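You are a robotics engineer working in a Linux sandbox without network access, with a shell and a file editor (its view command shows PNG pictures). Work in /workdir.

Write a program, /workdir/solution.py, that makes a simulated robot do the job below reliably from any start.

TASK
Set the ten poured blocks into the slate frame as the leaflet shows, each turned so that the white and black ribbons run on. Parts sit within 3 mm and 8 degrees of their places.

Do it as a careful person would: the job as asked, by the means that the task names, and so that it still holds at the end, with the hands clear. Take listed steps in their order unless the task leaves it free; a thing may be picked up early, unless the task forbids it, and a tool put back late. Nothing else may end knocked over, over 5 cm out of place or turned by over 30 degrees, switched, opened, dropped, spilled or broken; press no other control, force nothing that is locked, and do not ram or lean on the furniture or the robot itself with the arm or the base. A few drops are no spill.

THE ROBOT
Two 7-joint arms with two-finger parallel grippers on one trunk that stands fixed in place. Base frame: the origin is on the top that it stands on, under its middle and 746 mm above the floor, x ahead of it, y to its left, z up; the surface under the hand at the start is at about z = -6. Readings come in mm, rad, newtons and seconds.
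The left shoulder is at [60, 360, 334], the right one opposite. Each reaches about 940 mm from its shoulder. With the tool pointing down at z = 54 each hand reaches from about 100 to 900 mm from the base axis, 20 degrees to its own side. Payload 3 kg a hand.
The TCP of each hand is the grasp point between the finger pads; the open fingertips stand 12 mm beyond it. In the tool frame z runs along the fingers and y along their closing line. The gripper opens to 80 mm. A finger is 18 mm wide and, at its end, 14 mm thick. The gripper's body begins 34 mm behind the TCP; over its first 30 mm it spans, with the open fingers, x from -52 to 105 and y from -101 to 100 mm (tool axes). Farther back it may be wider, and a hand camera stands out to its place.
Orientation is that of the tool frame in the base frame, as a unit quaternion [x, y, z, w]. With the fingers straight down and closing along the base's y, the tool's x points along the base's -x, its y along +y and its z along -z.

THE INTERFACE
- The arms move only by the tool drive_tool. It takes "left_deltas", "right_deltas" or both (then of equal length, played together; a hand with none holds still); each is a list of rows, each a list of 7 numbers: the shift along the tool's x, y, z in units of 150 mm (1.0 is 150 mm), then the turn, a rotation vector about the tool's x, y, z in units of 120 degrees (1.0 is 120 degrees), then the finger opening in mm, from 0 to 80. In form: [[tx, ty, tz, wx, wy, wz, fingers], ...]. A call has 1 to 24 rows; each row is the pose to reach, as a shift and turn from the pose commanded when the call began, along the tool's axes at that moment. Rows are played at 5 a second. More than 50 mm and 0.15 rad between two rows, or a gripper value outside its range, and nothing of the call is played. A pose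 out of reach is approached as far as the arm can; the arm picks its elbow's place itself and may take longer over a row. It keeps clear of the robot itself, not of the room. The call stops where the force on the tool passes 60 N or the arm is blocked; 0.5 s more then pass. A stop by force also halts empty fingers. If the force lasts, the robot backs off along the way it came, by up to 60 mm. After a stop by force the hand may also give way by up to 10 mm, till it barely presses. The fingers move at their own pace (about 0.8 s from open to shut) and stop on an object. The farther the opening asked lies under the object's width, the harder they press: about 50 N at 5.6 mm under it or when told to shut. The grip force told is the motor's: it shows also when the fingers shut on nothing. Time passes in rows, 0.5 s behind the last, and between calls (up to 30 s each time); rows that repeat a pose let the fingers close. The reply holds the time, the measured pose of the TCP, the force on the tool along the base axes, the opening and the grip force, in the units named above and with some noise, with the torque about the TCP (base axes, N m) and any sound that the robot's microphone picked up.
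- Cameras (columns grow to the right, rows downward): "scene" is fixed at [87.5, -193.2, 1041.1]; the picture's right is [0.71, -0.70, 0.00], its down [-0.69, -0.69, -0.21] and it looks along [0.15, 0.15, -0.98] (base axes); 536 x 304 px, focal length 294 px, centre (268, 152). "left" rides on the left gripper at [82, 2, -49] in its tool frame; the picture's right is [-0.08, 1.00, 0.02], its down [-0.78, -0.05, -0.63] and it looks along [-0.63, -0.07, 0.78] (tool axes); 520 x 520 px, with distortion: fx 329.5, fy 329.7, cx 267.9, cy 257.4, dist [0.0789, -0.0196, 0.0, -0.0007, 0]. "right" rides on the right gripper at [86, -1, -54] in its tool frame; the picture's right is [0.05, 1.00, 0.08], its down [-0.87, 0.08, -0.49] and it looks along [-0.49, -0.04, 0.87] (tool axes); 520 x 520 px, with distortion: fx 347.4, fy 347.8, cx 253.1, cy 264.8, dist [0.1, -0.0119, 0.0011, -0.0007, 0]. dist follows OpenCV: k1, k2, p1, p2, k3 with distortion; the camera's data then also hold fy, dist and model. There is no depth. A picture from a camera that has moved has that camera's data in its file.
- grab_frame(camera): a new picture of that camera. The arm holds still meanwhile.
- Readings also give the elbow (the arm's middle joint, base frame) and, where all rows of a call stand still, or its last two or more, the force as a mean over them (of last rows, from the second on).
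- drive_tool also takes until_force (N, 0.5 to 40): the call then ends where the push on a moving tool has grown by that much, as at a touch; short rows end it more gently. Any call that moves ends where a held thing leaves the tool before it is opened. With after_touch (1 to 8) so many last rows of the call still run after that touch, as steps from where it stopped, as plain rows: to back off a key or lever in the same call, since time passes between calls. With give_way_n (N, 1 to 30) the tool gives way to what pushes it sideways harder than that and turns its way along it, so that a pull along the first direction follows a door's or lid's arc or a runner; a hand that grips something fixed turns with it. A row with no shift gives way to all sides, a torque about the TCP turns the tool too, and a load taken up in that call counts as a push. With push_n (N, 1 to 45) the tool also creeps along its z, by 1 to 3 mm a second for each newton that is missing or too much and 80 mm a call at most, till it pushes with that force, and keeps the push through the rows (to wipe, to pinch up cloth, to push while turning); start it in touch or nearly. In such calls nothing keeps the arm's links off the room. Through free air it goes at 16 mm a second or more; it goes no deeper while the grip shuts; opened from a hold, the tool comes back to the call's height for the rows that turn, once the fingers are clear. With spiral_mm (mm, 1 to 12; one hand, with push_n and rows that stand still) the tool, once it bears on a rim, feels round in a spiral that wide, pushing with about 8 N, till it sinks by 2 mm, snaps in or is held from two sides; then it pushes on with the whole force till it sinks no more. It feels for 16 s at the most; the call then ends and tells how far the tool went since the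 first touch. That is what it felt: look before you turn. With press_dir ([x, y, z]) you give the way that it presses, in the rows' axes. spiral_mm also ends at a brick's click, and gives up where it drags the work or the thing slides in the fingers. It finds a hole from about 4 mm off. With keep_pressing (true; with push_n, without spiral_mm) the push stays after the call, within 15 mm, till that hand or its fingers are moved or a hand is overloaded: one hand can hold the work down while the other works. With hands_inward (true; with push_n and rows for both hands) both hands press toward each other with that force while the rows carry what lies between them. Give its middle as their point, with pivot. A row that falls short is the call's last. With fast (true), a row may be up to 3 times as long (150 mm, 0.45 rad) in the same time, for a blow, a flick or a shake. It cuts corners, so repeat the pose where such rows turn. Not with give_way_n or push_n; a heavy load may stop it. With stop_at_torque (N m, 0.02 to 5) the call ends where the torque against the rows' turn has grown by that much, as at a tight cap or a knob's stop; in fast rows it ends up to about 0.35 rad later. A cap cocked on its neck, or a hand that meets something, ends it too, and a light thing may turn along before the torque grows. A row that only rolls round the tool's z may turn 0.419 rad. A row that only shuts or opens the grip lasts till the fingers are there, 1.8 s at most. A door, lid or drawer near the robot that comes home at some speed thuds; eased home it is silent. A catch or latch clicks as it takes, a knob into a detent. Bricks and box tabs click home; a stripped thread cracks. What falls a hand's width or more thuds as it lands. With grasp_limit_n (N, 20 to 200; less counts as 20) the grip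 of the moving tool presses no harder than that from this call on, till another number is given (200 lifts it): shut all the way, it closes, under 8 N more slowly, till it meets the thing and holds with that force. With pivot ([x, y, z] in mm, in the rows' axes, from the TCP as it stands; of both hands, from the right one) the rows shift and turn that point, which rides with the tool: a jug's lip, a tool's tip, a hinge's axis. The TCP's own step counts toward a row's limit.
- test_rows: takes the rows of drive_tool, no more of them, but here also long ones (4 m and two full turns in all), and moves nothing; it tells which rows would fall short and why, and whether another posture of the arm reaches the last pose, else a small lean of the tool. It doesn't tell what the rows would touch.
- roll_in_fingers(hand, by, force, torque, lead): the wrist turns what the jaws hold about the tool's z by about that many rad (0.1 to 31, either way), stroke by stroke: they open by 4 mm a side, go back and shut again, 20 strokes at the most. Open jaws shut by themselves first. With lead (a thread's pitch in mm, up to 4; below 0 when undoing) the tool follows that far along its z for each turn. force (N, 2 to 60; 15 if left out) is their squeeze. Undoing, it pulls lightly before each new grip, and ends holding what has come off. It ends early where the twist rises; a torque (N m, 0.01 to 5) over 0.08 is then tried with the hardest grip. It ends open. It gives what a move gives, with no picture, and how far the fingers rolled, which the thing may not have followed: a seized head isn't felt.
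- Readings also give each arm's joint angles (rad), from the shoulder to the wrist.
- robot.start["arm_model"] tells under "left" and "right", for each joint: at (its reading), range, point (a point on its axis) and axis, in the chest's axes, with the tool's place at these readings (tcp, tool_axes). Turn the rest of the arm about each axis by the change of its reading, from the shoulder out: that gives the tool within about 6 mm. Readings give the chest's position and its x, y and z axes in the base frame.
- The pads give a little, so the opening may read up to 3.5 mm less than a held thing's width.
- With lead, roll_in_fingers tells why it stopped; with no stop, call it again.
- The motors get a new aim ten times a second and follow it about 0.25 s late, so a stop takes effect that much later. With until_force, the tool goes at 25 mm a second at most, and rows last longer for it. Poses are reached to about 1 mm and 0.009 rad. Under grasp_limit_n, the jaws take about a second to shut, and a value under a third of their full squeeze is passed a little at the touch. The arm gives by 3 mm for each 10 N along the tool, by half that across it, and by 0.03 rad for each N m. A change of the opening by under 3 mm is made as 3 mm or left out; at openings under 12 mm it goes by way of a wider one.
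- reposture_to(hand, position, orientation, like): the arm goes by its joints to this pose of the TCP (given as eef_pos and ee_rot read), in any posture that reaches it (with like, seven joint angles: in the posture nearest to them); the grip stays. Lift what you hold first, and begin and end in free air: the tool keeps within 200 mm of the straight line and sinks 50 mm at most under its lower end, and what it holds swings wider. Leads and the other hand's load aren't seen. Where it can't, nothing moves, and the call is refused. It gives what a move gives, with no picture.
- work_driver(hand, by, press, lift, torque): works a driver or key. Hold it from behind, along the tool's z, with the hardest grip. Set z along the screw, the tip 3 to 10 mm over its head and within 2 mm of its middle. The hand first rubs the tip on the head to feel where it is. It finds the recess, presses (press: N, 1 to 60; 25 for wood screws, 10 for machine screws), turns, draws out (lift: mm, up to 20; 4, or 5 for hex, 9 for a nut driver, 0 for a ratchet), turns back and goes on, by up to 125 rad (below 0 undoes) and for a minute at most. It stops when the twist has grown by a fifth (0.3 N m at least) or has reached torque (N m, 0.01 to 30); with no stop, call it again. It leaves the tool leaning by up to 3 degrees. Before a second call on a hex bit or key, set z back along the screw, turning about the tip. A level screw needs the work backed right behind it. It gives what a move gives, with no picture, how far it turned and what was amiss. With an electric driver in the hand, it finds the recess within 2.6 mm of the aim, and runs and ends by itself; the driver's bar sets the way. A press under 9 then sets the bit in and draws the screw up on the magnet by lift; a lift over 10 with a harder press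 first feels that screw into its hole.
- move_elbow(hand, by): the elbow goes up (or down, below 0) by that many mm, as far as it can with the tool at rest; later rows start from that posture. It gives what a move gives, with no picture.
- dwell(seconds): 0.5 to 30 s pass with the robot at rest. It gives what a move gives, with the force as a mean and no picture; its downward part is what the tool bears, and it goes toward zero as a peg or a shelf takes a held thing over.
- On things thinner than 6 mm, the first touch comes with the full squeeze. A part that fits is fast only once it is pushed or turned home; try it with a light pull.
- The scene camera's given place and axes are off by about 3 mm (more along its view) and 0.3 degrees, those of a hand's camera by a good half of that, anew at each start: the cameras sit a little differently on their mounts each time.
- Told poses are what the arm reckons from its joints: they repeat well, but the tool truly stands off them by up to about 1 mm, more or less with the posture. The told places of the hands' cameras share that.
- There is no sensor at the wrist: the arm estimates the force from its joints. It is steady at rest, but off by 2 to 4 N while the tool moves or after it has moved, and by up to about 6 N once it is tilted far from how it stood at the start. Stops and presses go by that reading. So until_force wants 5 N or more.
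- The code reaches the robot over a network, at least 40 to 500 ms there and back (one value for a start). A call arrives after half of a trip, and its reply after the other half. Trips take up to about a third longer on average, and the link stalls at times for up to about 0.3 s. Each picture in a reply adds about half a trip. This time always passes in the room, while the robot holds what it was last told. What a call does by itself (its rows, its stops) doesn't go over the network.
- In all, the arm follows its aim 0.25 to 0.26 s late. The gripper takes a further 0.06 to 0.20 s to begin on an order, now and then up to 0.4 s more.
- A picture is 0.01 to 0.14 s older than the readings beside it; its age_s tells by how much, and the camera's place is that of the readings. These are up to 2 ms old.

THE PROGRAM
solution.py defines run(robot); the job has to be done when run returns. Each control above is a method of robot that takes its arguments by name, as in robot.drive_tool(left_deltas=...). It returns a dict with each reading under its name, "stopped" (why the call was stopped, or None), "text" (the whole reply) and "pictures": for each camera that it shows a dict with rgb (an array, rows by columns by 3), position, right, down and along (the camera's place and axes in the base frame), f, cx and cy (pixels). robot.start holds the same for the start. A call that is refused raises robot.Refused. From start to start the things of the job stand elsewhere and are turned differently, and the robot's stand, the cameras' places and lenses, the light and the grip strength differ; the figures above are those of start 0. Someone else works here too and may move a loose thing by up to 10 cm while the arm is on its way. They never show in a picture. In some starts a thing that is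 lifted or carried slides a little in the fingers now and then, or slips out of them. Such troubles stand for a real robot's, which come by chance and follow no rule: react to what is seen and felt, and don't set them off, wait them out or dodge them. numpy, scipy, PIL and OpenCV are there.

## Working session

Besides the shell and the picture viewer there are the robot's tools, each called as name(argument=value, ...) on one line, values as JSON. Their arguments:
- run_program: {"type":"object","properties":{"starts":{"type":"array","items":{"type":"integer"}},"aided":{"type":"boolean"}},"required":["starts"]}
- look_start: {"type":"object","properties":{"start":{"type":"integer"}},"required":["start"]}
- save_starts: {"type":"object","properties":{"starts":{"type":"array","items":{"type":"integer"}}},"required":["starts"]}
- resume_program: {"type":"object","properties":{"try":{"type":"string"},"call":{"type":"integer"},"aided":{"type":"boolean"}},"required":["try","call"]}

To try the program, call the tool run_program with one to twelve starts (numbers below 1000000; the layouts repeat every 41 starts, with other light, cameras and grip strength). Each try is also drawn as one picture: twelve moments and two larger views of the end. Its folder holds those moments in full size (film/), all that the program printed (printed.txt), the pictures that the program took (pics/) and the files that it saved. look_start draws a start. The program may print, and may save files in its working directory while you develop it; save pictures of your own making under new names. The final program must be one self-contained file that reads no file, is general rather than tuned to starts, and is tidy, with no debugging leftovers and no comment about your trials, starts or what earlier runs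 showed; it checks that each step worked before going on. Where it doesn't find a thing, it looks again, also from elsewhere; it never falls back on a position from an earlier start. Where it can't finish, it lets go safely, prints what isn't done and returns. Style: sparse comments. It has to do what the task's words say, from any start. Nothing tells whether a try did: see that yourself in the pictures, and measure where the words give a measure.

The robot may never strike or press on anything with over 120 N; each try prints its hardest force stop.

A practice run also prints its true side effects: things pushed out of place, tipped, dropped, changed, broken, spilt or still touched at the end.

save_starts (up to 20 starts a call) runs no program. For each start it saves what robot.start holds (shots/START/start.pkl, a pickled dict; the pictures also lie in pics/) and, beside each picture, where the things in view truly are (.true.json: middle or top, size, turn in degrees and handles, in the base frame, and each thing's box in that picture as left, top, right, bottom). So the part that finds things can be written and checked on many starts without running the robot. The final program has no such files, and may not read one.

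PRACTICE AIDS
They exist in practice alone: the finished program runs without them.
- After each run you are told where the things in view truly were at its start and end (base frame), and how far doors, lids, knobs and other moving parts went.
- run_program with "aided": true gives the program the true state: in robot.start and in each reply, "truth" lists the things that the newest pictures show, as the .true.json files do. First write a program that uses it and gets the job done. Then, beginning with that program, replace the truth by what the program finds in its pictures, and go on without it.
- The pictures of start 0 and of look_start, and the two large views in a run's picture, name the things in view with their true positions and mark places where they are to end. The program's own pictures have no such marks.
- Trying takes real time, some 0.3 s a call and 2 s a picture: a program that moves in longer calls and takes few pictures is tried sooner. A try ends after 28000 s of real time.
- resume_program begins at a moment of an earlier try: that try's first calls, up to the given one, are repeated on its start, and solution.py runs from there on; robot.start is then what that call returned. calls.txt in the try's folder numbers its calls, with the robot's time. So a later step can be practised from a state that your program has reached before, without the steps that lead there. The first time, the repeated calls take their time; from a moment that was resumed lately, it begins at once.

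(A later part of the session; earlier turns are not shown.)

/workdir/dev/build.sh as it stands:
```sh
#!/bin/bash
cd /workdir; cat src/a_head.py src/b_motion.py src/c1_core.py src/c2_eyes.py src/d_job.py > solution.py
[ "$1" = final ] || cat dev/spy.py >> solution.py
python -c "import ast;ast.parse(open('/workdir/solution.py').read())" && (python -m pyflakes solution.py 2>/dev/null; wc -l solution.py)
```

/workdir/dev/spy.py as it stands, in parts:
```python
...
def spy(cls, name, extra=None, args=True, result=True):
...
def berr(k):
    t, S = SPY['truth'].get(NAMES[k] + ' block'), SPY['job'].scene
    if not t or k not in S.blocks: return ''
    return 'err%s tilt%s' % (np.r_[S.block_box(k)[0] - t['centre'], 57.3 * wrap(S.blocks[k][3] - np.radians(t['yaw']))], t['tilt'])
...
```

```bash
cd /workdir; sed -n 271,540p src/c2_eyes.py
```

```text
                guesses.append(np.r_[place[:3] - turn(place[3]) @ [*POCKETS[k], FLOOR] * scene.unit, place[3], scene.unit])
        fits = [self.fit_frame(views, guess, spread, 1500, 8) for guess in guesses]
        if not fits:
            return False
        frame, support = self.unslipped(views, *max(fits, key=lambda fit: fit[1]), spread)
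        if support > 0.6:
            self.adopt_frame(frame)
        return support > 0.6

    def unslipped(self, views, frame, support, spread):
        """The pockets also fit a column or a row off, or turned end for end: picks the best of these."""
        fits = [(frame, support)]
        for column, row, flipped in product(range(-2, 3), (-1, 0, 1), (0, 1)):
            shift = turn(frame[3]) @ [column * PITCH, row * PITCH + flipped * POCKETS[:2, 1].sum(), 0] * frame[4]
            fits.append(self.fit_frame(views, frame + np.r_[shift, flipped * np.pi, 0], spread, 0, 4))
        return self.fit_frame(views, max(fits, key=lambda fit: fit[1])[0], spread, 500, 6)

    def calibrate(self, views):
        """Fits the frame's place and size together with both cameras' mounts."""
        frame, sights = self.known_frame(), []
        for view in views:
            edges = self.frame_edges(view, frame)
            if len(edges) < 70:
                continue
            near, _ = self.fit_frame([view], frame, np.array([3, 3, 4, 0.015, 0]), 3000, 14)
            laid = self.lay(edges, near)
            mount, support = fit_edges([view], lambda mount: [view.project(laid, mount)], view.mount, 2 * MOUNT_SPREAD)
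            if support > 0.7:
                points = edges[::len(edges) // 20, 0]
                sights.append((view, points, view.project(self.lay(points, near), mount)))
        if len(sights) < 5:
            return False
        guess = np.r_[frame, np.zeros(12 + 6 * len(sights))]
        spread = np.r_[10, 10, 10, 0.1, 3, MOUNT_SPREAD, MOUNT_SPREAD, np.tile(POSE_SPREAD, len(sights))]

        def misses(change):
            values = guess + change * spread
            mounts = dict(zip(HANDS, values[5:17].reshape(2, 6)))
            return np.concatenate([change] + [(view.project(self.lay(points, values), mounts[view.hand] + slack) - pixels).ravel() / 0.15
                                              for (view, points, pixels), slack in zip(sights, values[17:].reshape(-1, 6))])

        values = guess + least_squares(misses, np.zeros(len(guess)), loss="soft_l1", f_scale=2).x * spread
        self.adopt_frame(values[:5])
        for mount, value in zip(self.mounts.values(), values[5:17].reshape(2, 6)):
            mount[:] = value
        return True

    # ---- the blocks

    def sightings(self, view, ks, region, level):
        """(likeness, number, place) wherever the faces of these blocks may show in a region; best first."""
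        scene, found = self.scene, []
        step, underside = scene.unit / FACE_STEPS, scene.table + level * scene.unit
        columns, rows = np.int32((region[1] - region[0]) / step)
        offsets = np.int32(np.round(DISC * FACE_STEPS))
        disc = np.zeros((FACE_STEPS, FACE_STEPS), np.uint8)
        disc[tuple((offsets + FACE_STEPS // 2).T)] = 1
        for height in {HEIGHTS[k] for k in ks}:
            origin = np.append(region[0], underside + height * scene.unit)
            image, valid = view.flatten(origin, np.array([step, 0, 0]), np.array([0, step, 0]), columns, rows)
            detail = cv2.blur(np.abs(image - cv2.blur(image, (7, 7))).mean(-1), (9, 9)) / cv2.blur(image.mean(-1) + 10, (9, 9))
            y, x = np.nonzero(cv2.erode(np.uint8(valid), disc, borderValue=0) & (detail > 0.03))
            spots = origin + np.column_stack([x, y, 0 * x]) * step
            sight = view.eye - spots
            usable = (sight[:, 2] > 0.35 * np.linalg.norm(sight, axis=1)) & ~self.behind_leaflet(view, spots)
            x, y, spots = x[usable], y[usable], spots[usable]
            if not len(x):
                continue
            patterns, tints = describe(image[y[:, None] + offsets[:, 1], x[:, None] + offsets[:, 0]])
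            for k in (k for k in ks if HEIGHTS[k] == height):
                likeness, tint = patterns @ self.patterns[k].T, self.tints[k, 0]
                best = likeness.max(1) * np.clip(0.7 + tints @ tint / (tint @ tint), 0, 1)
                yaws = FACE_YAWS[likeness.argmax(1)]
                for _ in range(2):
                    i = best.argmax()
                    found.append((best[i], k, np.r_[spots[i, :2], underside, yaws[i], 0]))
                    best[np.linalg.norm(spots - spots[i], axis=1) < scene.unit] = -1
        return sorted((sighting for sighting in found if sighting[0] > POSSIBLE), key=lambda sighting: -sighting[0])

    def shown_edges(self, view, k, centre, axes, without):
        """The visible pieces of a block's edges, in its own axes."""
        slab, slab_half, slab_yaw = self.scene.frame_box()
        edges = block_edges(HEIGHTS[k], (view.eye - centre) @ axes / self.scene.unit) * self.scene.unit
        laid = edges @ axes.T + centre
        covered = self.hidden(view, laid, [k, *without]) | behind_box(laid, view.eye, slab, slab_half + [0, 0, 0.5], turn(slab_yaw))
        return edges[~covered.any(1)]

    def fit_block(self, views, k, centre, axes, ways, spread, tries, reach, without=()):
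        """Fits block k, shifting it along and turning it about the ways. Returns its middle, axes and support."""
        for tries, reach in ((tries, reach), (0, 4)):
            shown = [self.shown_edges(view, k, centre, axes, without) for view in views]
            if sum(map(len, shown)) < 10:
                return centre, axes, 0.0

            def moved(change):
                return centre + ways @ change[:3], Rotation.from_rotvec(ways @ change[3:]).as_matrix() @ axes

            def outline(change):
                middle, turned = moved(change)
                return [view.project(edges @ turned.T + middle) for view, edges in zip(views, shown)]

            change, support = fit_edges(views, outline, np.zeros(6), np.array(spread), tries, reach)
            centre, axes = moved(change)
        return centre, axes, support

    def settle(self, view, k, place):
        """A resting block's place by its edges, and their support. It may lean on something."""
        scene = self.scene
        centre = scene.block_box(k, place)[0]
        rivals = [j for j, held in scene.blocks.items() if is_near(place, held, 0.8 * scene.unit)]
        reach = int(np.clip(2200 / np.linalg.norm(view.eye - centre), 5, 18))
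        guess = [view], k, centre, block_axes(place), np.eye(3)
        best = self.fit_block(*guess, (2, 2, 0.8, 0.003, 0.003, 0.07), 1500, reach, rivals)
        if best[2] < (0.65 if place[2] > scene.table + 5 else 0.5):
            aslant = self.fit_block(*guess, (3, 3, 3, 0.12, 0.12, 0.07), 12000, 2 * reach, rivals)
            best = aslant if aslant[2] > best[2] + 0.12 else best
        return scene.place_of(k, *best[:2]), best[2]

    def all_sightings(self, views, on_frame_too):
        scene, sightings = self.scene, []
        round_frame = scene.frame[:2] + np.array([[-4.2], [4.2]]) * scene.unit
        searches = [(TABLE_CORNERS, 0)] + [(round_frame, level) for level in LEVELS if on_frame_too]
        for view, search in product(views, searches):
            sightings += [(*sighting, view) for sighting in self.sightings(view, range(10), *search)]
        return sorted(sightings, key=lambda sighting: -sighting[0])

    def can_rest(self, place):
        centre, half, yaw = self.scene.frame_box()
        off_frame = box_distance(np.append(place[:2], centre[2]), centre, half + [0, 0, 1e3], yaw) / self.scene.unit
        return off_frame < 0.45 if place[2] > self.scene.table else off_frame > 0.3

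    def find_blocks(self, views, on_frame_too=False):
        """Notes where the loose blocks lie. Returns the places of all blocks that show, and where missing ones may be."""
        scene, sightings = self.scene, self.all_sightings(views, on_frame_too)
        seen, claimed, doubtful, apart = {}, [], [], 0.8 * scene.unit
        for likeness, k, place, view in sightings:
            if k in seen or any(is_near(place, taken, apart) for taken in claimed):
                continue
            holders = [j for j, held in scene.blocks.items() if is_near(place, held, apart)]
            expected = k in holders and is_near(place, scene.blocks[k], apart, 0.3)
            to_beat = max([LIKELY] + [self.certainty[j] for j in [k, *holders] if j in scene.blocks])
            if expected or likeness > min(SURE, to_beat):
                alike = [spot for rating, j, spot, source in sightings if j == k and source is view
                         and rating > likeness - 0.1 and is_near(place, spot, 1.2 * scene.unit, 0.3)]
                fits = [self.settle(view, k, spot) for spot in alike if self.can_rest(spot)]
                level = scene.blocks[k][2] if expected else np.inf
                fitted, support = max(fits, key=lambda fit: fit[1] + 0.1 * (abs(fit[0][2] - level) < 3), default=(place, 0))
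                if support > 0.4:
                    seen[k] = fitted
                    self.certainty[k] = max(likeness, expected * self.certainty[k])
                    claimed += alike
                    continue
            if k not in scene.blocks and likeness > (SURE if holders else DOUBTFUL):
                doubtful.append(place)
        for j in scene.blocks.keys() - seen.keys() - scene.seated:
            if any(is_near(place, scene.blocks[j], apart) for place in seen.values()):
                scene.forget(j)
        scene.blocks.update({k: seen[k] for k in seen.keys() - scene.seated})
        return seen, [place for place in doubtful if not any(is_near(place, taken, apart) for taken in claimed)]

    def locate_block(self, view, k):
        """Measures a block from close by, by its edges alone where its face is turned away or under a glare."""
        scene = self.scene
        if not scene.blocks[k][4]:
            seen, _ = self.find_blocks([view], not scene.lies_plainly(k))
            if k in seen or k not in scene.blocks:
                return k in seen
        place, support = self.settle(view, k, scene.blocks[k])
        if support > 0.45:
            scene.blocks[k] = place
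        return support > 0.45

    def locate_load(self, view, load):
        """Measures how the block sits in the fingers, where it may have slid."""
        guess = [view.unmasked()], load.k, view.tcp + view.tool @ load.centre, view.tool @ load.axes, view.tool
        best = self.fit_block(*guess, (0.8, 0.8, 0.8, 0.008, 0.012, 0.01), 1500, 10)
        slid = self.fit_block(*guess, (3.5, 0.8, 3.5, 0.008, 0.09, 0.01), 12000, 40)
        centre, axes, support = slid if slid[2] > best[2] + 0.08 else best
        if support > 0.38:
            load.centre, load.axes = (centre - view.tcp) @ view.tool, view.tool.T @ axes
            self.scene.blocks[load.k] = self.scene.place_of(load.k, centre, axes)
        return support > 0.38

    # ---- blocks that have tumbled

    def colour_cues(self, view):
        """How much each pixel speaks for bare wood, and for a face's colours, beyond what is known to be there."""
        scene = self.scene
        red, green, blue = cv2.split(np.log(cv2.GaussianBlur(view.rgb, None, 1.0) + 4))
        chroma = np.dstack([red - blue, green - (red + blue) / 2])
        slab, slab_half, slab_yaw = scene.frame_box()
        ground = TABLE_GRID + [0, 0, scene.table]
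        ground = ground[~self.hidden(view, ground) & ~behind_box(ground, view.eye, slab, slab_half + 2, turn(slab_yaw))]
        chroma -= np.median(remap(chroma, view.project(ground)) if len(ground) > 9 else chroma.reshape(-1, 2), 0)
        plain = np.float32((np.abs(chroma) < [0.13, 0.06]).all(-1))[..., None]
        chroma -= cv2.blur(chroma * plain, (121, 121)) / (cv2.blur(plain, (121, 121))[..., None] + 0.05)
        warmth, hue = chroma[..., 0], chroma[..., 1] - 0.12 * chroma[..., 0]
        vivid = (np.abs(hue) > 0.16) | (np.abs(warmth - 0.2) > 0.72)
        wood = np.where(vivid, -0.5, np.clip((warmth - 0.12) / 0.07, -0.5, 1))
        colours = np.clip(3 * cv2.blur(np.float32(vivid), (7, 7)) - 0.5, -0.5, 1)
        known = np.zeros_like(view.free)
        solids = [(self.lay(np.column_stack([BRASS_AT + corners(BRASS + 0.05), np.full(4, RIM)]), self.known_frame()), 1)]
        for centre, half, yaw in sorted((scene.block_box(k) for k in scene.blocks), key=lambda box: -np.linalg.norm(box[0] - view.eye)):
            solids += [(centre + (CUBE * (half + 2)) @ turn(yaw).T, 1), (centre + (CUBE[1::2] * half) @ turn(yaw).T, 2)]
        for points, kind in solids:
            cv2.fillConvexPoly(known, cv2.convexHull(np.int32(view.project(points))), kind)
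        return np.float32(wood * (known != 1) * view.free), np.float32(colours * (known == 0) * view.free)

    def lumps(self, views):
        """Spots where as much wood shows as a block has and none is known, likeliest first."""
        step, low = 4.0, np.append(TABLE_CORNERS[0], self.scene.table + 25)
        columns, rows = np.int32((TABLE_CORNERS[1] - TABLE_CORNERS[0]) / step)
        spots = low + np.dstack([*np.meshgrid(np.arange(columns), np.arange(rows)), np.zeros((rows, columns))]) * step
        total, count = np.zeros((2, rows, columns), np.float32)
        for view in views:
            sight = view.eye - spots
            pixels = view.project(spots)
            usable = view.shows(pixels) & (sight[..., 2] > 0.45 * np.linalg.norm(sight, axis=-1)) & ~self.behind_leaflet(view, spots)
            total += usable * np.maximum(remap(self.colour_cues(view)[0], pixels), 0)
            count += usable
        wood = total / np.maximum(count, 1)
        rating, found = cv2.blur(wood, (9, 9)) - 2 * cv2.blur(wood, (41, 41)), []
        while rating.max() > 0.2 and len(found) < 3:
            found.append(spots.reshape(-1, 3)[rating.argmax()])
            rating[np.linalg.norm(spots - found[-1], axis=-1) < 60] = 0
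        return found

    def cover(self, views, cues, k, centres, axes):
        """How well blocks at these middles and with these axes account for the cues, as a share of a face."""
        half, total = self.scene.half_size(k), 0
        points = centres[:, None, None] + (SKIN * half) @ np.swapaxes(axes, 1, 2)[:, None]
        for view, (wood, colours) in zip(views, cues):
            sight = view.eye - centres
            facing = np.maximum(np.einsum("ni,nij->nj", sight / np.linalg.norm(sight, axis=1)[:, None], axes) @ SIDES.T, 0)
            pixels = view.project(points)
            shown = np.column_stack([remap(colours, pixels[:, 0]).mean(-1), remap(wood, pixels[:, 1:]).mean(-1)])
            total += (facing * shown) @ (half[2] / (np.abs(SIDES) @ half))
        return total / len(views)

    def find_tumbled(self, views, spot):
        """Looks for a missing block near a spot, lying any way up, and notes it if it is found."""
        scene, random, fits = self.scene, np.random.default_rng(0), []
        cues = [self.colour_cues(view) for view in views]
        missing = {HEIGHTS[k]: k for k in range(10) if k not in scene.blocks}
        for k, roll in product(missing.values(), (np.pi / 2, np.pi, None, None, None)):
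            free = np.array([1, 1, 0, 0, 0, 1]) if roll else np.ones(6)
            count = 1500 if roll else 4000
            if roll:
                turns = Rotation.from_euler("yz", np.column_stack([np.full(count, roll), random.uniform(0, 2 * np.pi, count)]))
            else:
                turns = Rotation.from_quat(random.normal(size=(count, 4)))
            heights = scene.block_box(k, np.array([0, 0, 0, 0, roll]))[1][2] if roll else random.uniform(15, 70, count)
            centres = np.column_stack([spot[:2] + random.normal(0, 18, (count, 2)), scene.table + heights + np.zeros(count)])
            for keep, share in ((30, 1), (20, 0.8), (10, 0.6), (6, 0.4), (4, 0.25), (2, 0.15), (1, 0)):
                rated = self.cover(views, cues, k, centres, turns.as_matrix())
                parents = np.resize(np.argsort(-rated)[:keep], 600)
                change = random.normal(0, share, (600, 6)) * [6, 6, 6, 0.25, 0.25, 0.25] * free * (np.arange(600) >= keep)[:, None]
                centres, turns = centres[parents] + change[:, :3], Rotation.from_rotvec(change[:, 3:]) * turns[parents]
            spread = np.array([2, 2, 2, 0.07, 0.07, 0.07]) * np.maximum(free, 0.1)
            centre, axes, support = self.fit_block(views, k, centres[0], turns[0].as_matrix(), np.eye(3), spread, 5000, 12)
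            cover = self.cover(views, cues, k, centre[None], axes[None])[0]
            fits.append((support + 0.5 * cover + 0.04 * bool(roll), support, cover, k, scene.place_of(k, centre, axes)))
        _, support, cover, k, place = max(fits, key=lambda fit: fit[0])
        if support > 0.42 and cover > 0.15 and place[4] and place[2] > scene.table - 5:
            scene.blocks[k], self.certainty[k] = place, 0
            return True
        return False
```

```bash
cd /workdir; sed -n 1,330p src/d_job.py
```

```text
# ---------------------------------------------------------------- the job

PARKED = [-0.48, 0, 2.02, 0, 2.04, 0.07]  # all joints but the first
FIRST_LOOKS = (((330, 260, 500, -0.25, 0.3), (300, -110, 500, 0.25, 0.3)),
               ((330, 360, 500, 0.45, 0.3), (330, -200, 500, -0.3, 0.3)),
               ((400, 260, 480, -0.8, 0.1), (400, -150, 480, 0.7, 0.1)))
SEATING_LEANS = (0, 0.15, -0.15, 0.3, -0.3)
LEANS = np.linspace(-0.45, 0.95, 8)
LONGEST_SLIDE = 42.0
SEARCH_TARGETS = ((150, -170), (150, 170), (300, 0), (600, 400), (400, -300), (300, 520), (550, 0), (220, -480))


class Setback(Exception):
    """A step did not work out; the scene has to be looked at again."""


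class Transfer:
    """A plan to fetch a block and carry it to a place."""

    def __init__(self, cost, hand, grip, opening, slanted, fetch, carry, place):
        self.cost, self.hand, self.grip, self.opening = cost, hand, grip, opening
        self.slanted, self.fetch, self.carry, self.place = slanted, fetch, carry, place


class Mover:
    """Drives the arms. One arm works at a time while the other is parked."""

    def __init__(self, robot, scene):
        self.robot, self.state, self.scene = robot, robot.start, scene
        self.arms = {hand: Arm(hand, robot.start) for hand in HANDS}
        self.planner = Planner(scene, self.arms)
        self.opening = dict.fromkeys(HANDS, 80.0)

    def joints(self, hand):
        return np.array(self.state[hand + "_joint angles"])

    def rotation(self, hand):
        return Rotation.from_quat(self.state[hand + "_ee_rot"])

    def pose(self, hand):
        return pose_of(self.state[hand + "_eef_pos"], self.rotation(hand).as_matrix())

    def grips_block(self, hand):
        return abs(self.state[hand + "_opening"] + 1 - self.scene.unit) < 3.5 and self.state[hand + "_finger_force"] > 5

    def rows(self, hand, poses):
        back = self.rotation(hand).inv()
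        shifts = back.apply(poses[:, :3] - self.pose(hand)[:3]) / 150
        turns = (back * Rotation.from_matrix(tool_axes(poses))).as_rotvec()
        for i in range(1, len(turns)):
            if np.linalg.norm(turns[i] - turns[i - 1]) > np.pi:  # past a half turn, go on the same way round
                turns[i] *= 1 - 2 * np.pi / np.linalg.norm(turns[i])
        turns /= np.radians(120)
        return {hand + "_deltas": np.column_stack([shifts, turns, np.full(len(poses), self.opening[hand])]).tolist()}

    def between(self, hand, waypoints, pace):
        """Poses from here through the waypoints, pace times a full row apart."""
        last, poses = self.pose(hand), []
        last[3] = waypoints[0][3] - wrap(waypoints[0][3] - last[3])
        for pose in waypoints:
            count = max(1, int(np.ceil(row_count(last, pose) / pace)))
            poses.extend(np.linspace(last, pose, count + 1)[1:])
            last = pose
        return np.array(poses)

    def is_at(self, hand, pose, tolerance=4):
        miss = self.pose(hand) - pose
        return np.linalg.norm(miss[:3]) < tolerance and abs(wrap(miss[3:])).max() < tolerance / 160

    def drive(self, hand, waypoints, pace=1.0, **options):
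        """Returns whether the last waypoint was reached without a stop."""
        poses = self.between(hand, waypoints, pace)
        for chunk in np.array_split(poses, np.ceil(len(poses) / 22)):
            self.state = self.robot.drive_tool(**self.rows(hand, chunk), **options)
            if not self.state["stopped"] and not self.is_at(hand, chunk[-1]):
                self.state = self.robot.dwell(seconds=0.5)
                if not self.is_at(hand, chunk[-1]) and self.is_at(hand, chunk[-1], 20):
                    self.state = self.robot.drive_tool(**self.rows(hand, self.between(hand, chunk[-1:], 0.1)), **options)
            if self.state["stopped"] or not self.is_at(hand, chunk[-1]):
                return False
        return True

    def move(self, hand, waypoints, pace=1.0):
        if not self.drive(hand, waypoints, pace):
            raise Setback(f"the {hand} hand fell short: {self.state['stopped'] or 'out of reach'}")

    def set_fingers(self, hand, opening):
        self.opening[hand] = float(opening)
        self.state = self.robot.drive_tool(**{hand + "_deltas": [[0.0] * 6 + [self.opening[hand]]] * 2})

    def allowed(self, hand, waypoints):
        poses = self.between(hand, waypoints, 8)
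        return len(poses) <= 24 and "short" not in self.robot.test_rows(**self.rows(hand, poses))["text"]

    def find_route(self, hand, goals, loaded=False):
        """The best route to any of the goals (hover, last) that the robot agrees to, and that goal's index."""
        trips = [(self.joints(hand), self.pose(hand), *goal) for goal in goals]
        for detours in (3, 40 // len(goals) + 8):
            found = self.planner.routes(hand, trips, self.joints(other(hand)), loaded, detours)
            ranked = sorted(((route, i) for i, routes in enumerate(found) for route in routes[:6]), key=lambda r: r[0].cost)
            for route, i in ranked[:10]:
                if self.allowed(hand, route.waypoints):
                    return route, i
        return None, None

    def go(self, hand, goals):
        """Goes to the handiest of the poses; returns whether any could be reached."""
        route, _ = self.find_route(hand, [(goal, goal) for goal in goals])
        if route:
            self.move(hand, route.waypoints[:-1])
        return route is not None

    def swing(self, hand, goal):
        """Goes to a posture by the joints, if that way is clear; returns whether it got there."""
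        start = self.joints(hand)
        if not self.planner.swing_is_clear(hand, start, goal, self.joints(other(hand))):
            return False
        steps = np.linspace(start, goal, int(np.abs(goal - start).max() / 1.6) + 2)[1:]
        for joints, position, axes in zip(steps, *self.arms[hand].forward(steps)[:2]):
            try:
                self.state = self.robot.reposture_to(hand=hand, position=position.tolist(), like=joints.tolist(),
                                                     orientation=Rotation.from_matrix(axes).as_quat().tolist())
            except self.robot.Refused:
                return False
            if self.state["stopped"]:
                raise Setback(f"the {hand} arm was stopped: {self.state['stopped']}")
        return True

    def park(self, hand):
        arm = self.arms[hand]
        postures = [np.r_[outward * np.sign(arm.base[1]), PARKED] for outward in (0.35, 0, -0.4, -0.8, -1.1)]
        postures = [joints for joints in postures if self.planner.is_roomy(hand, joints)]
        if any(np.abs(self.joints(hand) - joints).max() < 0.25 for joints in postures[:1]):
            return
        for joints in postures:
            if self.swing(hand, joints):
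                return
            position = arm.forward(joints[None])[0][0]
            if self.go(hand, [np.r_[position, joints[0], 0.45]]):
                self.swing(hand, joints)
                return
        raise Setback(f"the {hand} arm finds no way to park")


class Job:
    def __init__(self, robot):
        self.scene = Scene()
        self.mover = Mover(robot, self.scene)
        self.planner = self.mover.planner
        self.eyes = Eyes(robot, self.scene)
        self.load = None
        self.slid = 0.0            # how far the frame has been drawn
        self.on_table = []         # points known to lie on the table's top
        self.attempt = None        # block, hand and side of the grip in work
        self.failures = Counter()  # by attempt

    # ---- looking

    def look(self, hand):
        return self.eyes.take(hand, self.mover.state)

    def look_at(self, hand, target, distance, yaws, leans):
        """A list with one picture of the target, or with none if the hand can't get there."""
        poses = np.array([[0, 0, 0, yaw, lean] for yaw in yaws for lean in leans], float)
        poses[:, :3] = target - tool_axes(poses) @ self.eyes.focus(hand, distance)
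        self.mover.park(other(hand))
        self.mover.opening[hand] = 80.0
        return [self.look(hand)] if self.mover.go(hand, poses) else []

    def hands_by_reach(self, point):
        return sorted(HANDS, key=lambda hand: abs(np.linalg.norm(point[:2] - self.mover.arms[hand].base) - 480))

    def bearing(self, hand, point):
        x, y = point[:2] - self.mover.arms[hand].base
        return np.arctan2(y, x)

    def look_down(self, point, distance, side=0.0):
        target = np.append(point[:2], self.scene.table + 20)
        for spins, hand in product(((0, -0.4, 0.4), (-1.2, 1.2, -2.2, 2.2)), self.hands_by_reach(target)):
            views = self.look_at(hand, target, distance, self.bearing(hand, target) + side + np.array(spins), (0.3, 0.55))
            if views:
                return views
        return []

    def overview(self):
        for hand in HANDS:
            self.mover.park(hand)
        return [self.look(hand) for hand in HANDS]

    def find_leaflet(self):
        mover, views = self.mover, []
        for hand in HANDS:
            mover.move(hand, [raised(mover.pose(hand), max(0, 430 - mover.pose(hand)[2]))])
        for left, right in FIRST_LOOKS:
            stations = {"left": np.array(left), "right": np.array(right)}
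            for hand in sorted(HANDS, key=lambda hand: abs(mover.pose(hand)[1] - stations[hand][1])):
                mover.go(hand, [stations[hand]])
            views += [self.look(hand) for hand in HANDS]
            if self.eyes.find_leaflet(views):
                return views
        raise Setback("the leaflet was not found")

    def read_leaflet(self):
        scene = self.scene
        panel, yaw = on_leaflet(np.zeros((1, 2)), scene.leaflet, scene.table)[0], scene.leaflet[2] + np.pi / 2
        for (distance, side), hand in product(((230, 0), (280, 0.3), (280, -0.3)), self.hands_by_reach(panel)):
            for view in self.look_at(hand, panel, distance, yaw + side + np.array([0, -0.15, 0.15]), (-0.3, -0.1)):
                if self.eyes.read_leaflet(view):
                    return
        scene.leaflet = None
        raise Setback("the leaflet could not be read")

    def find_frame(self, views):
        targets = iter(SEARCH_TARGETS)
        while not self.eyes.find_frame(views):
            target = next(targets, None)
            if target is None:
                raise Setback("the frame was not found")
            views += self.look_down(np.array(target), 480)

    def calibrate(self, views):
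        """Looks at the frame from several sides, for its size and place and for the cameras' true mounts."""
        centre = self.scene.frame_box()[0]
        for hand in HANDS:
            for yaws, leans in (((-1.5, -1.2), (0.3, 0.1)), ((0, -0.3, 0.3), (0.6, 0.75)), ((1.5, 1.2), (0.3, 0.1)),
                                ((0.3, 0, 0.6), (-0.15, 0))):
                views += self.look_at(hand, centre, 260, self.bearing(hand, centre) + np.array(yaws), leans)
        if not self.eyes.calibrate(views):
            raise Setback("the frame could not be measured")

    def search_at(self, spot):
        """Looks at a spot from up to three sides, till a missing block is found there. Returns new hints."""
        known, views, hints = set(self.scene.blocks), [], []
        for side in (0, 1.4, -1.4):
            view = self.look_down(spot, 250, side)
            hints += self.eyes.find_blocks(view, len(self.on_table) > 0)[1]
            if self.scene.blocks.keys() - known:
                return hints
            views += view
            if lumps := self.eyes.lumps(views):
                nearest = min(lumps, key=lambda lump: np.linalg.norm(lump[:2] - spot[:2]))
                spot = nearest if np.linalg.norm(nearest[:2] - spot[:2]) < 60 else spot
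        if len(views) > 1:
            self.eyes.find_tumbled(views, spot)
        return lumps + hints if views else hints

    def find_blocks(self, views, hints=()):
        """Looks closer at hints, then all over the table, for as long as a block is missing."""
        visited, sweep = [], list(SEARCH_TARGETS)
        hints = [*self.hints_in(views), *hints]
        while len(self.scene.blocks) < 10 and sweep:
            hints = [hint for hint in hints if all(np.linalg.norm(hint[:2] - spot[:2]) > 40 for spot in visited)]
            if hints and len(visited) < 3 + (len(SEARCH_TARGETS) - len(sweep)) // 2:
                visited.append(hints[0])
                hints += self.search_at(hints[0])
            else:
                hints = self.hints_in(self.look_down(np.array(sweep.pop(0)), 430)) + hints

    def hints_in(self, views):
        faces = self.eyes.find_blocks(views)[1]
        return faces + self.eyes.lumps(views) if len(self.scene.blocks) < 10 else []

    def get_bearings(self):
        scene = self.scene
        views = self.find_leaflet() if scene.leaflet is None else []
        views += self.overview()
        self.find_frame(views)
        self.calibrate(views)
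        self.read_leaflet()
        self.find_blocks(views)
        x, y, yaw, width = scene.leaflet
        self.on_table = [[0, 0], scene.frame[:2], *(place[:2] for place in scene.blocks.values()),
                         *([x, y] + side * width * turn(yaw)[:2, 0] for side in (-0.5, 0.5))]

    # ---- planning

    def openings(self, k, grip, place):
        """The widest finger opening and the kind of approach that leave room round a block."""
        pose = raised(grip.pose(self.scene, k, place), 1)
        for spare in (14, 9, 5):
            opening = self.scene.unit + spare
            if self.planner.hand_gap(pose, opening, k) < 1.5:
                continue
            for slanted in ((False, True) if abs(grip.lean) > 0.25 else (False,)):
                way = np.linspace(pose, grip.hover(self.scene, k, place, slanted), 5)[1:]
                if all(self.planner.hand_gap(step, opening, k) > 1.5 for step in way):
                    return opening, slanted
        return None

    def can_let_go(self, k, grip, place):
        pose = raised(grip.pose(self.scene, k, place), 2 if place[2] > self.scene.table else -3)
        return self.planner.hand_gap(pose, self.scene.unit + 6, k) > 0

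    def transfers(self, k, grips, places, detours):
        """Ways to take block k to one of the places, cheapest first."""
        scene, mover, options = self.scene, self.mover, []
        source = scene.blocks[k]
        usable = [(grip, *room) for grip in grips if (room := self.openings(k, grip, source))]
        for hand in HANDS:
            start, idle = (mover.joints(hand), mover.pose(hand)), mover.joints(other(hand))
            trips = [(*start, grip.hover(scene, k, source, slanted), grip.pose(scene, k, source)) for grip, _, slanted in usable]
            picks = [(routes[0], *use) for routes, use in zip(self.planner.routes(hand, trips, idle, False, detours), usable) if routes]
            picks = sorted(picks, key=lambda pick: pick[0].cost)[:max(2, 16 // len(places))]
            pairs = [(pick, place) for pick in picks for place in places if self.can_let_go(k, pick[1], place)]
            trips = [(fetch.joints, fetch.waypoints[2], grip.hover(scene, k, place, False), grip.pose(scene, k, place))
                     for (fetch, grip, _, _), place in pairs]
            for routes, ((fetch, grip, opening, slanted), place) in zip(self.planner.routes(hand, trips, idle, True, detours), pairs):
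                if routes:
                    cost = fetch.cost + routes[0].cost + 60 * abs(grip.lean) + abs(grip.shift) + 2 * (scene.unit + 14 - opening)
                    cost += 30 * self.failures[k, hand, grip.side]
                    options.append(Transfer(cost, hand, grip, opening, slanted, fetch, routes[0], place))
        return sorted(options, key=lambda option: option.cost)

    def seating_grips(self, k, leans=SEATING_LEANS):
        seat = self.scene.seat(k)
        grips = [Grip(side, lean, 0, False) for side in range(4) for lean in leans]
        return [] if self.planner.way_out(seat, 0).any() else [grip for grip in grips if self.can_let_go(k, grip, seat)]

    def direct(self, k):
        options = []
        for leans, detours in (((0,), 3), (SEATING_LEANS, 10)):
            options += self.transfers(k, self.seating_grips(k, leans), [self.scene.seat(k)], detours)
            if any(option.cost < 80 for option in options):
                break
        return sorted(options, key=lambda option: option.cost)

    def free_spots(self, k):
        """Clear places amid the things on the table, best first."""
```

```bash
cd /workdir; sed -n 331,645p src/d_job.py; cat dev/spy.py
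```

```text
        scene = self.scene
        hull = cv2.convexHull(np.float32(self.on_table))
        grid = np.array([[x, y, scene.table + 5] for x in range(100, 800, 20) for y in range(-500, 640, 20)
                         if cv2.pointPolygonTest(hull, (x, y), True) > 15])
        room = np.min([box_distance(grid, *box) for box in scene.boxes(k)] + [scene.leaflet_distance(grid) - 50], 0)
        reach = np.array([np.linalg.norm(grid[:, :2] - arm.base, axis=1) for arm in self.mover.arms.values()])
        awkward = (np.maximum(310 - reach, 0) + np.maximum(reach - 720, 0)).sum(0) + np.maximum(230 - grid[:, 0], 0)
        way = sum(np.linalg.norm(grid[:, :2] - end[:2], axis=1) for end in (scene.blocks[k], scene.seat(k)))
        cost = awkward + 0.1 * way + 3 * np.maximum(80 - room, 0)
        spots = []
        for i in np.argsort(cost):
            if room[i] > 0.75 * scene.unit + 15 and all(np.linalg.norm(grid[i, :2] - spot) > 100 for spot in spots):
                spots.append(grid[i, :2])
        return spots[:6]

    def places_at(self, spot, roll):
        return [np.r_[spot, self.scene.table, self.scene.frame[2] + i * np.pi / 2, roll] for i in range(4)]

    def relays(self, k):
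        """Ways to set block k down on a free spot, from which it can then go to its pocket."""
        scene, source = self.scene, self.scene.blocks[k]
        grips = [Grip(side, lean, shift, deep) for side in range(4) for deep in {True, source[2] < scene.table + 5}
                 for lean in (0, 0.25, -0.2, 0.5, -0.35, 0.7, -0.45, 0.85) for shift in (0, -7, 7, -14, 14)]
        for spot in self.free_spots(k):
            for option in self.transfers(k, grips, self.places_at(spot, 0), 8)[:6]:
                scene.blocks[k] = option.place
                leads_on = self.direct(k)
                scene.blocks[k] = source
                if leads_on:
                    yield option

    def rightings(self, k):
        """Ways to take a tumbled block to a free spot, rolled toward lying face up if it can be."""
        scene, source = self.scene, self.scene.blocks[k]
        roll, (_, half, deep) = source[4], scene.half_size(k)
        points = [np.array([-x * half, 0, z * (deep - 3)]) for x in (0, 0.4, 0.86) for z in (-1, -0.5, 0, 0.5, 1)]
        goal = max(0 if roll < 1.85 else np.pi / 2, roll - (LEANS[-1] - LEANS[0]))
        for end, spot, quarters in product((goal, roll), self.free_spots(k)[:3], range(4 if roll > np.pi - 0.15 else 1)):
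            place = scene.blocks[k] = source + [0, 0, 0, quarters * np.pi / 2, 0]
            grips = [Tipping(side, lean, point, roll) for side, lean, point in product((0, 2), LEANS, points)
                     if LEANS[0] - 0.01 < lean + (1 - side) * (end - roll) < LEANS[-1] + 0.01]
            grips = [grip for grip in grips if block_axes(place) @ grip.point @ tool_axes(grip.pose(scene, k, place))[:, 2] < 3]
            yield from self.transfers(k, grips, self.places_at(spot, end), 8)[:2]

    def agreed(self, options):
        """The first option whose whole way the robot agrees to."""
        for option, _ in zip(options, range(12)):
            if self.mover.allowed(option.hand, [*option.fetch.waypoints, option.fetch.waypoints[2], *option.carry.waypoints]):
                return option
        return None

    # ---- handling

    def pick(self, k, option):
        """Returns False, with empty hands, if the block lies so differently that it needs a new plan."""
        scene, mover, hand, grip = self.scene, self.mover, option.hand, option.grip
        expected = scene.blocks[k]
        mover.opening[hand] = option.opening
        mover.move(hand, option.fetch.waypoints[:-1])
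        if not self.eyes.locate_block(self.look(hand), k):
            scene.forget(k)
            self.find_blocks([], [expected])
            return False
        source = scene.blocks[k]
        if scene.is_in_seat(k, source):
            self.confirm(k, hand)
            return False
        pose, hover = grip.pose(scene, k, source), grip.hover(scene, k, source, option.slanted)
        if not is_near(source, expected, 10, 0.15) or self.planner.hand_gap(raised(pose, 1), option.opening, k) < 0:
            return False
        mover.move(hand, [hover, pose + (hover - pose) * 18 / (hover[2] - pose[2])], 0.6)
        if mover.drive(hand, [pose], 0.09, until_force=9):
            mover.set_fingers(hand, 0)
        if not mover.grips_block(hand):
            mover.set_fingers(hand, min(80, max(option.opening, mover.state[hand + "_opening"] + 4)))
            mover.drive(hand, [hover], 0.5)
            raise Setback(f"block {k} was not caught")
        self.load = Load(scene, hand, k, grip, mover.pose(hand))
        out = self.planner.way_out(source, 4)
        mover.move(hand, [raised(pose, 3), raised(pose, 5) + out, hover + out], 0.5)
        return True

    def carry(self, place):
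        scene, mover, load = self.scene, self.mover, self.load
        goal = load.grip.hover(scene, load.k, place, False), load.grip.pose(scene, load.k, place)
        route, _ = mover.find_route(load.hand, [goal], loaded=True)
        if route is None:
            raise Setback(f"there is no way to carry block {load.k}")
        mover.move(load.hand, route.waypoints[:-1])

    def look_at_load(self):
        view = self.look(self.load.hand)
        if not self.mover.grips_block(self.load.hand) or not self.eyes.locate_load(view, self.load):
            raise Setback(f"block {self.load.k} is not in the fingers as it should be")
        return view

    def let_go(self, place):
        mover, load, self.load = self.mover, self.load, None
        self.scene.blocks[load.k] = place
        mover.set_fingers(load.hand, self.scene.unit + 7)
        mover.move(load.hand, [raised(mover.pose(load.hand), 55)], 0.6)

    def lower(self, place):
        """Lowers the load till it rests, and lets it go."""
        mover, hand = self.mover, self.load.hand
        pose = self.load.pose(self.scene, place)
        mover.move(hand, [np.r_[pose[:2], mover.pose(hand)[2], pose[3:]]], 0.6)
        mover.drive(hand, [raised(pose, -1)], 0.09, until_force=6)
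        self.let_go(place)

    def set_down(self, place):
        self.carry(place)
        self.look_at_load()
        self.lower(place)

    def tip_over(self, place):
        k = self.load.k
        self.set_down(place)
        self.scene.forget(k)
        self.find_blocks([], [place])

    def aim(self):
        """The tool's pose that seats the load, from the load and the frame as they show side by side."""
        mover, load = self.mover, self.load
        views = [self.look_at_load()]
        if not (self.eyes.shows_frame_well(views[0]) and self.eyes.track_frame(views)):
            low = mover.pose(load.hand)
            mover.drive(load.hand, [raised(low, 60)], 0.6)
            views.append(self.look_at_load())
            if not self.eyes.track_frame(views):
                raise Setback("the frame is not where it was")
            mover.move(load.hand, [low], 0.6)
        return load.pose(self.scene, self.scene.seat(load.k))

    def press_home(self, hand, seated):
        """Pushes on gently for as long as the block sinks; returns how far it stays above its seat."""
        scene, mover = self.scene, self.mover
        beside = RIM if HEIGHTS[self.load.k] == LOW else FLOOR + LOW
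        goal = raised(seated, max(-1.5, scene.table + beside * scene.unit + TIP_GAP + tip_depth(seated[4]) - seated[2]))
        for _ in range(3):
            before = mover.pose(hand)[2]
            mover.drive(hand, [goal], 0.045, until_force=6)
            if mover.pose(hand)[2] - max(goal[2], seated[2]) < 1.5 or before - mover.pose(hand)[2] < 0.7:
                break
        return mover.pose(hand)[2] - seated[2]

    def slide_frame(self, hand):
        """Draws the frame out by the held block where an arm's foot bars some of its pockets."""
        scene, mover, planner = self.scene, self.mover, self.planner
        shift = max((planner.way_out(scene.seat(k), 24) for k in range(10)), key=np.linalg.norm)
        length = min(np.linalg.norm(shift), LONGEST_SLIDE - self.slid)
        if length < 6:
            return
        start = mover.pose(hand)
        shift *= length / np.linalg.norm(shift)
        slab = Eyes.lay(FOOT_EDGES[:, 0], self.eyes.known_frame()) + shift[:3]
        if scene.leaflet_distance(slab).min() > ROOM_GAP and mover.allowed(hand, [start + shift]) \
                and planner.room_gap(place_balls(HAND_BALLS, start + shift), HAND_BALLS[:, 3]) > ROOM_GAP:
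            mover.drive(hand, [start + shift], 0.09, until_force=25)
            moved = (mover.pose(hand) - start)[:2]
            self.slid += np.linalg.norm(moved)
            scene.move_frame(scene.frame + np.append(moved, 0))

    def insert(self, place):
        scene, mover, hand, k = self.scene, self.mover, self.load.hand, self.load.k
        self.carry(place)
        depth, height = (RIM - FLOOR) * scene.unit, mover.pose(hand)[2]
        for nudge in ((0, 0), (0.9, 0), (-0.9, 0), (0, 0.9), (0, -0.9)):
            seated = self.aim()
            seated[:2] += turn(seated[3])[:2, :2] @ nudge
            over = np.r_[seated[:2], height, seated[3:]]
            mover.move(hand, [over, raised(seated, depth + 7)], 0.5)
            for gap in (4.5, 3):
                mover.move(hand, [raised(seated, depth + gap)], 0.5)
            if self.press_home(hand, seated) < depth / 2 and mover.grips_block(hand):
                self.slide_frame(hand)
                self.let_go(scene.seat(k))
                self.confirm(k, hand)
                return
            mover.move(hand, [over], 0.5)
        raise Setback(f"block {k} does not go in")

    def confirm(self, k, hand):
        """Counts a block as seated once it is seen so, from where the hand is or from a side."""
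        scene, eyes = self.scene, self.eyes
        for side in (None, 0.0, 1.4):
            for view in [self.look(hand)] if side is None else self.look_down(scene.seat(k), 190, side):
                scene.blocks[k] = scene.seat(k)
                if eyes.locate_block(view, k):
                    eyes.track_frame([view])
                    if scene.is_in_seat(k, scene.blocks[k]):
                        scene.seated.add(k)
                        scene.blocks[k] = scene.seat(k)
                        return
        raise Setback(f"block {k} does not sit right")

    def advance(self, waiting):
        """Does one transfer for one of the waiting blocks."""
        scene = self.scene
        for hand in HANDS:
            self.mover.park(hand)
        known = [k for k in waiting if k in scene.blocks and self.seating_grips(k)]
        for k in sorted(known, key=scene.lies_plainly):
            tumbled = scene.blocks[k][4] > 0
            for options, put in [(self.rightings, self.tip_over)] if tumbled else [(self.direct, self.insert), (self.relays, self.set_down)]:
                option = self.agreed(options(k))
                if option:
                    self.attempt = k, option.hand, option.grip.side
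                    if self.pick(k, option):
                        put(option.place)
                    self.attempt = None
                    return
        raise Setback(f"none of the blocks {waiting} can be found and reached")

    def inspect(self):
        """Looks over the finished picture; blocks that are out of their pockets count as loose again."""
        scene, unseen = self.scene, set(range(10))
        for side in (0.0, 1.4, -1.4):
            views = self.look_down(scene.frame, 270, side)
            if views and not self.eyes.track_frame(views):
                self.find_frame(views + self.overview())
            for k, place in self.eyes.find_blocks(views, True)[0].items():
                unseen.discard(k)
                if not is_near(place, scene.seat(k), 12, 0.3):
                    scene.seated.discard(k)
                    scene.blocks[k] = place
            if not unseen:
                break
        for k in unseen:
            scene.seated.discard(k)
        for hand in HANDS:
            self.mover.park(hand)

    def put_back(self):
        """Sets the load down where it came from, else on a free spot, else on whatever is below."""
        scene, mover, load = self.scene, self.mover, self.load
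        here = mover.pose(load.hand)
        mover.drive(load.hand, [raised(here, max(0, scene.table + 80 - here[2]))], 0.5)
        places = [place for spot in self.free_spots(load.k)[:2] for place in self.places_at(spot, load.source[4])]
        for place in [load.source] * (load.source[2] < scene.table + 5) + places:
            with suppress(Setback):
                self.carry(place)
                self.eyes.locate_load(self.look(load.hand), load)
                return self.lower(place)
            if not self.load or not mover.grips_block(load.hand):
                return
        here = mover.pose(load.hand)
        tops = [centre[2] + half[2] for centre, half, yaw in scene.boxes(load.k)
                if box_distance(np.append(here[:2], centre[2]), centre, half, yaw) < scene.unit]
        self.lower(np.r_[here[:2], max(tops, default=scene.table), here[3] - load.grip.side * np.pi / 2, load.source[4]])

    def free_hands(self):
        """Puts back what is held and lifts the hands. Returns where a block was lost, if one was."""
        scene, mover, load, lost = self.scene, self.mover, self.load, []
        if load:
            mover.set_fingers(load.hand, 0)
            if mover.grips_block(load.hand):
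                self.put_back()
            if self.load:
                self.load, lost = None, [mover.pose(load.hand), load.source]
                scene.forget(load.k)
        for hand in HANDS:
            if mover.pose(hand)[2] < scene.table + 70:
                mover.drive(hand, [raised(mover.pose(hand), 55)], 0.6)
        return lost

    def recover(self):
        self.failures[self.attempt] += 1
        lost = self.free_hands()
        if self.on_table:
            views = self.overview()
            if not self.eyes.track_frame(views):
                self.find_frame(views)
            self.find_blocks(views, lost)

    def waiting(self):
        """The blocks of the leaflet's first unfinished step."""
        return next((left for step in STEPS if (left := [k for k in step if k not in self.scene.seated])), [])

    def work(self):
        if not self.on_table:
            self.get_bearings()
        for _ in range(30):
            if self.waiting():
                self.advance(self.waiting())
            if not self.waiting():
                self.inspect()
            if not self.waiting():
                return
        raise Setback("the work does not get on")

    def run(self):
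        troubles = Setback, self.mover.robot.Refused
        for setbacks in range(15):
            try:
                if setbacks:
                    self.recover()
                self.work()
                print("All ten blocks sit in the frame as the leaflet shows.")
                return
            except troubles as trouble:
                print("Setback:", trouble)
        with suppress(*troubles):
            self.free_hands()
            for hand in HANDS:
                self.mover.park(hand)
        print("Not done: these blocks are not set:", ", ".join(NAMES[k] for k in range(10) if k not in self.scene.seated))


def run(robot):
    Job(robot).run()


# ---- dev only
import pickle, sys, time, traceback
np.set_printoptions(suppress=True, precision=2, linewidth=220)
LOG = []
SPY = dict(n=0, truth={}, job=None, support=[], last=None)
def log(*a):
    with open('log.txt', 'a') as f: print('%6.1f' % SPY['job'].mover.state['t'], *a, file=f)
def brief(x):
    if isinstance(x, (float, np.floating)): return '%.2f' % x
    if isinstance(x, View): return 'v%d' % x.n
    if isinstance(x, Transfer): return f'T({x.cost:.0f} {x.hand} {list(vars(x.grip).values())} {x.opening:.0f} {x.slanted})'
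    if isinstance(x, Load): return f'L({x.k} {x.centre} {Rotation.from_matrix(x.axes @ turn(-x.grip.side*np.pi/2).T @ tool_axes(np.array([0,0,0,0,x.grip.lean]))).as_rotvec()*57.3})'
    if isinstance(x, (list, tuple)): return '[' + ' '.join(map(brief, x)) + ']'
    if isinstance(x, dict): return '{' + ' '.join(f'{k}:{brief(v)}' for k, v in x.items()) + '}'
    return str(x)
def spy(cls, name, extra=None, args=True, result=True):
    f = getattr(cls, name)
    def g(self, *a, **kw):
        n = len(SPY['support'])
        try: r = f(self, *a, **kw)
        except Setback as e:
            if not hasattr(e, 'told'): e.told = 1; log('!!', name, e, '|', SPY['job'].mover.state.get('text', '')[:700].replace('\n', ' ; '))
            raise
        log(name, brief(a) if args else '', '->', brief(r) if result else '', 'S' + brief(SPY['support'][n:][-8:]) if cls is Eyes else '', extra(self, *a) if extra else '')
        return r
    setattr(cls, name, g)
_fit = fit_edges
def fit_edges(*a, **kw):
    r = _fit(*a, **kw); SPY['support'].append(float(r[1])); return r
def _take(self, hand, state):
    r = self.robot.grab_frame(camera=hand); p = r['pictures'][hand]
    v = View(p, hand, state, self.mounts[hand]); v.n = SPY['n']; SPY['n'] += 1
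    SPY['truth'].update({t['name']: t for t in r.get('truth', [])})
    J = SPY['job']
    pickle.dump(dict(hand=hand, picture=p, state={k: x for k, x in state.items() if k not in ('pictures', 'text', 'truth')}, truth=dict(SPY['truth']),
                     by=[sys._getframe(i).f_code.co_name for i in (2, 3)], k=J.attempt and J.attempt[0], scene={k: copy(x) for k, x in vars(self.scene).items()},
                     mounts={h: m.copy() for h, m in self.mounts.items()}, certainty=self.certainty.copy(),
                     load=J.load and {**vars(J.load), 'grip': vars(J.load.grip)}), open('v%03d.pkl' % v.n, 'wb'))
    return v
Eyes.take = _take
def berr(k):
    t, S = SPY['truth'].get(NAMES[k] + ' block'), SPY['job'].scene
    if not t or k not in S.blocks: return ''
    return 'err%s tilt%s' % (np.r_[S.block_box(k)[0] - t['centre'], 57.3 * wrap(S.blocks[k][3] - np.radians(t['yaw']))], t['tilt'])
def ferr(*a):
    t, S = SPY['truth'].get('slate frame'), SPY['job'].scene
    if S.frame is None: return ''
    return '%s' % np.r_[S.frame[:2], S.frame[2] * 57.3, S.table, S.unit] + ('' if not t else ' err%s' % np.r_[S.frame[:2] - t['centre'][:2], 57.3 * wrap(S.frame[2] - np.radians(t['yaw']))])
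spy(Eyes, 'find_leaflet', lambda e, *a: e.scene.leaflet); spy(Eyes, 'read_leaflet'); spy(Eyes, 'find_frame', ferr); spy(Eyes, 'track_frame', ferr)
spy(Eyes, 'calibrate', lambda e, *a: ferr() + str([m * [1, 1, 1, 1e3, 1e3, 1e3] for m in e.mounts.values()]))
spy(Eyes, 'find_blocks', lambda e, *a: str(e.certainty) + ' missing ' + str([k for k in range(10) if k not in e.scene.blocks]), result=False)
spy(Eyes, 'locate_block', lambda e, v, k: str(e.scene.blocks.get(k)) + berr(k)); spy(Eyes, 'locate_load', lambda e, v, l: berr(l.k))
spy(Job, 'agreed', args=False); spy(Job, 'pick'); spy(Job, 'confirm'); spy(Job, 'inspect', lambda j: j.scene.seated); spy(Job, 'free_hands'); spy(Job, 'lower'); spy(Job, 'work'); spy(Job, 'recover')
spy(Job, 'press_home', lambda j, h, s: str(j.mover.pose(h) - s) + str(j.mover.state[h + '_contact_force']))
_is_at = Mover.is_at
def is_at(self, hand, pose, tolerance=4):
    r = _is_at(self, hand, pose, tolerance)
    if not r and tolerance == 4 and sys._getframe(1).f_lineno != SPY['last']:
        m = self.pose(hand) - pose; m[3:] = wrap(m[3:]) * 57.3
        log('miss', hand, sys._getframe(2).f_code.co_name, sys._getframe(3).f_code.co_name, pose, m, self.joints(hand), self.state[hand + '_contact_force'])
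    return r
Mover.is_at = is_at
_drive = Mover.drive
def drive(self, hand, *a, **kw):
    r = _drive(self, hand, *a, **kw)
    f = np.linalg.norm(self.state[hand + '_contact_force'])
    if f > 10 or (self.state['stopped'] and sys._getframe(1).f_code.co_name not in ('press_home', 'lower')):
        log('force', hand, sys._getframe(1).f_code.co_name, sys._getframe(2).f_code.co_name, self.state['stopped'], self.pose(hand), self.state[hand + '_contact_force'], self.joints(hand))
    return r
Mover.drive = drive
class Tap:
    def __init__(self, robot): self._r, self._n = robot, 0
    def __getattr__(self, name):
        f = getattr(self._r, name)
        if name in ('start', 'Refused') or not callable(f): return f
        def g(**kw):
            self._n += 1
            r = f(**kw)
            if name not in ('grab_frame', 'test_rows'):
                chain = '<'.join(sys._getframe(i).f_code.co_name for i in range(1, 6) if sys._getframe(i).f_code.co_name not in ('g',))
                with open('all.txt', 'a') as o: print(self._n, name, chain, r['text'].replace('\n', ' ; '), file=o)
                if r['stopped'] and 'until_force' not in kw or 'sound' in r['text'] or 'heard' in r['text']:
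                    log('STOP', self._n, name, chain, r['stopped'], [l for l in r['text'].split('\n') if 'sound' in l or 'heard' in l])
            return r
        return g
def run(robot):
    SPY['job'] = J = Job(Tap(robot)); t0 = time.process_time()
    try: J.run()
    finally: print('t %.0f cpu %.0f pics %d' % (J.mover.state['t'], time.process_time() - t0, SPY['n']))
```

```bash
cd /workdir/dev; python - <<'E'
s=open('spy.py').read()
s=s.replace("spy(Job, 'agreed', args=False);","spy(Eyes, 'lumps'); spy(Eyes, 'find_tumbled', lambda e, *a: ' '.join(f'{k}:{p} {berr(k)}' for k, p in e.scene.blocks.items() if p[4])); spy(Job, 'tip_over'); spy(Job, 'search_at'); spy(Job, 'put_back')\nspy(Job, 'agreed', args=False);")
open('spy.py','w').write(s)
E
./build.sh; cat rep.py; ls ../runs | tail -8
```

```text
1849 solution.py
"""summary of runs: python dev/rep.py 015"""
import sys,glob,re
for d in sorted(sum([glob.glob(f'/workdir/runs/{a}*') for a in sys.argv[1:]],[])):
    try: L=open(d+'/log.txt').read().split('\n')
    except Exception as e: print(d,e); continue
    ph=[float(l.split('-> ')[1].split()[0]) for l in L if l[7:17]=='press_home']
    first=[l for l in L if ' agreed ' in l]
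    print('==',d.split('/')[-1],'first',first[0].split()[0] if first else None,'press',' '.join('%.1f'%p for p in ph),'relays',sum(l[7:12]=='lower' for l in L))
    for l in L:
        if '!!' in l: print('  ',l.split('|')[0][:150])
        elif re.search(r' (miss|force|STOP) ',l[:14]) or ('-> False' in l and ' find_blocks' not in l): print('  ',l[:210])
018_start10
019_start10
020_start10
020_start24
020_start26
020_start32
020_start34
020_start8
```

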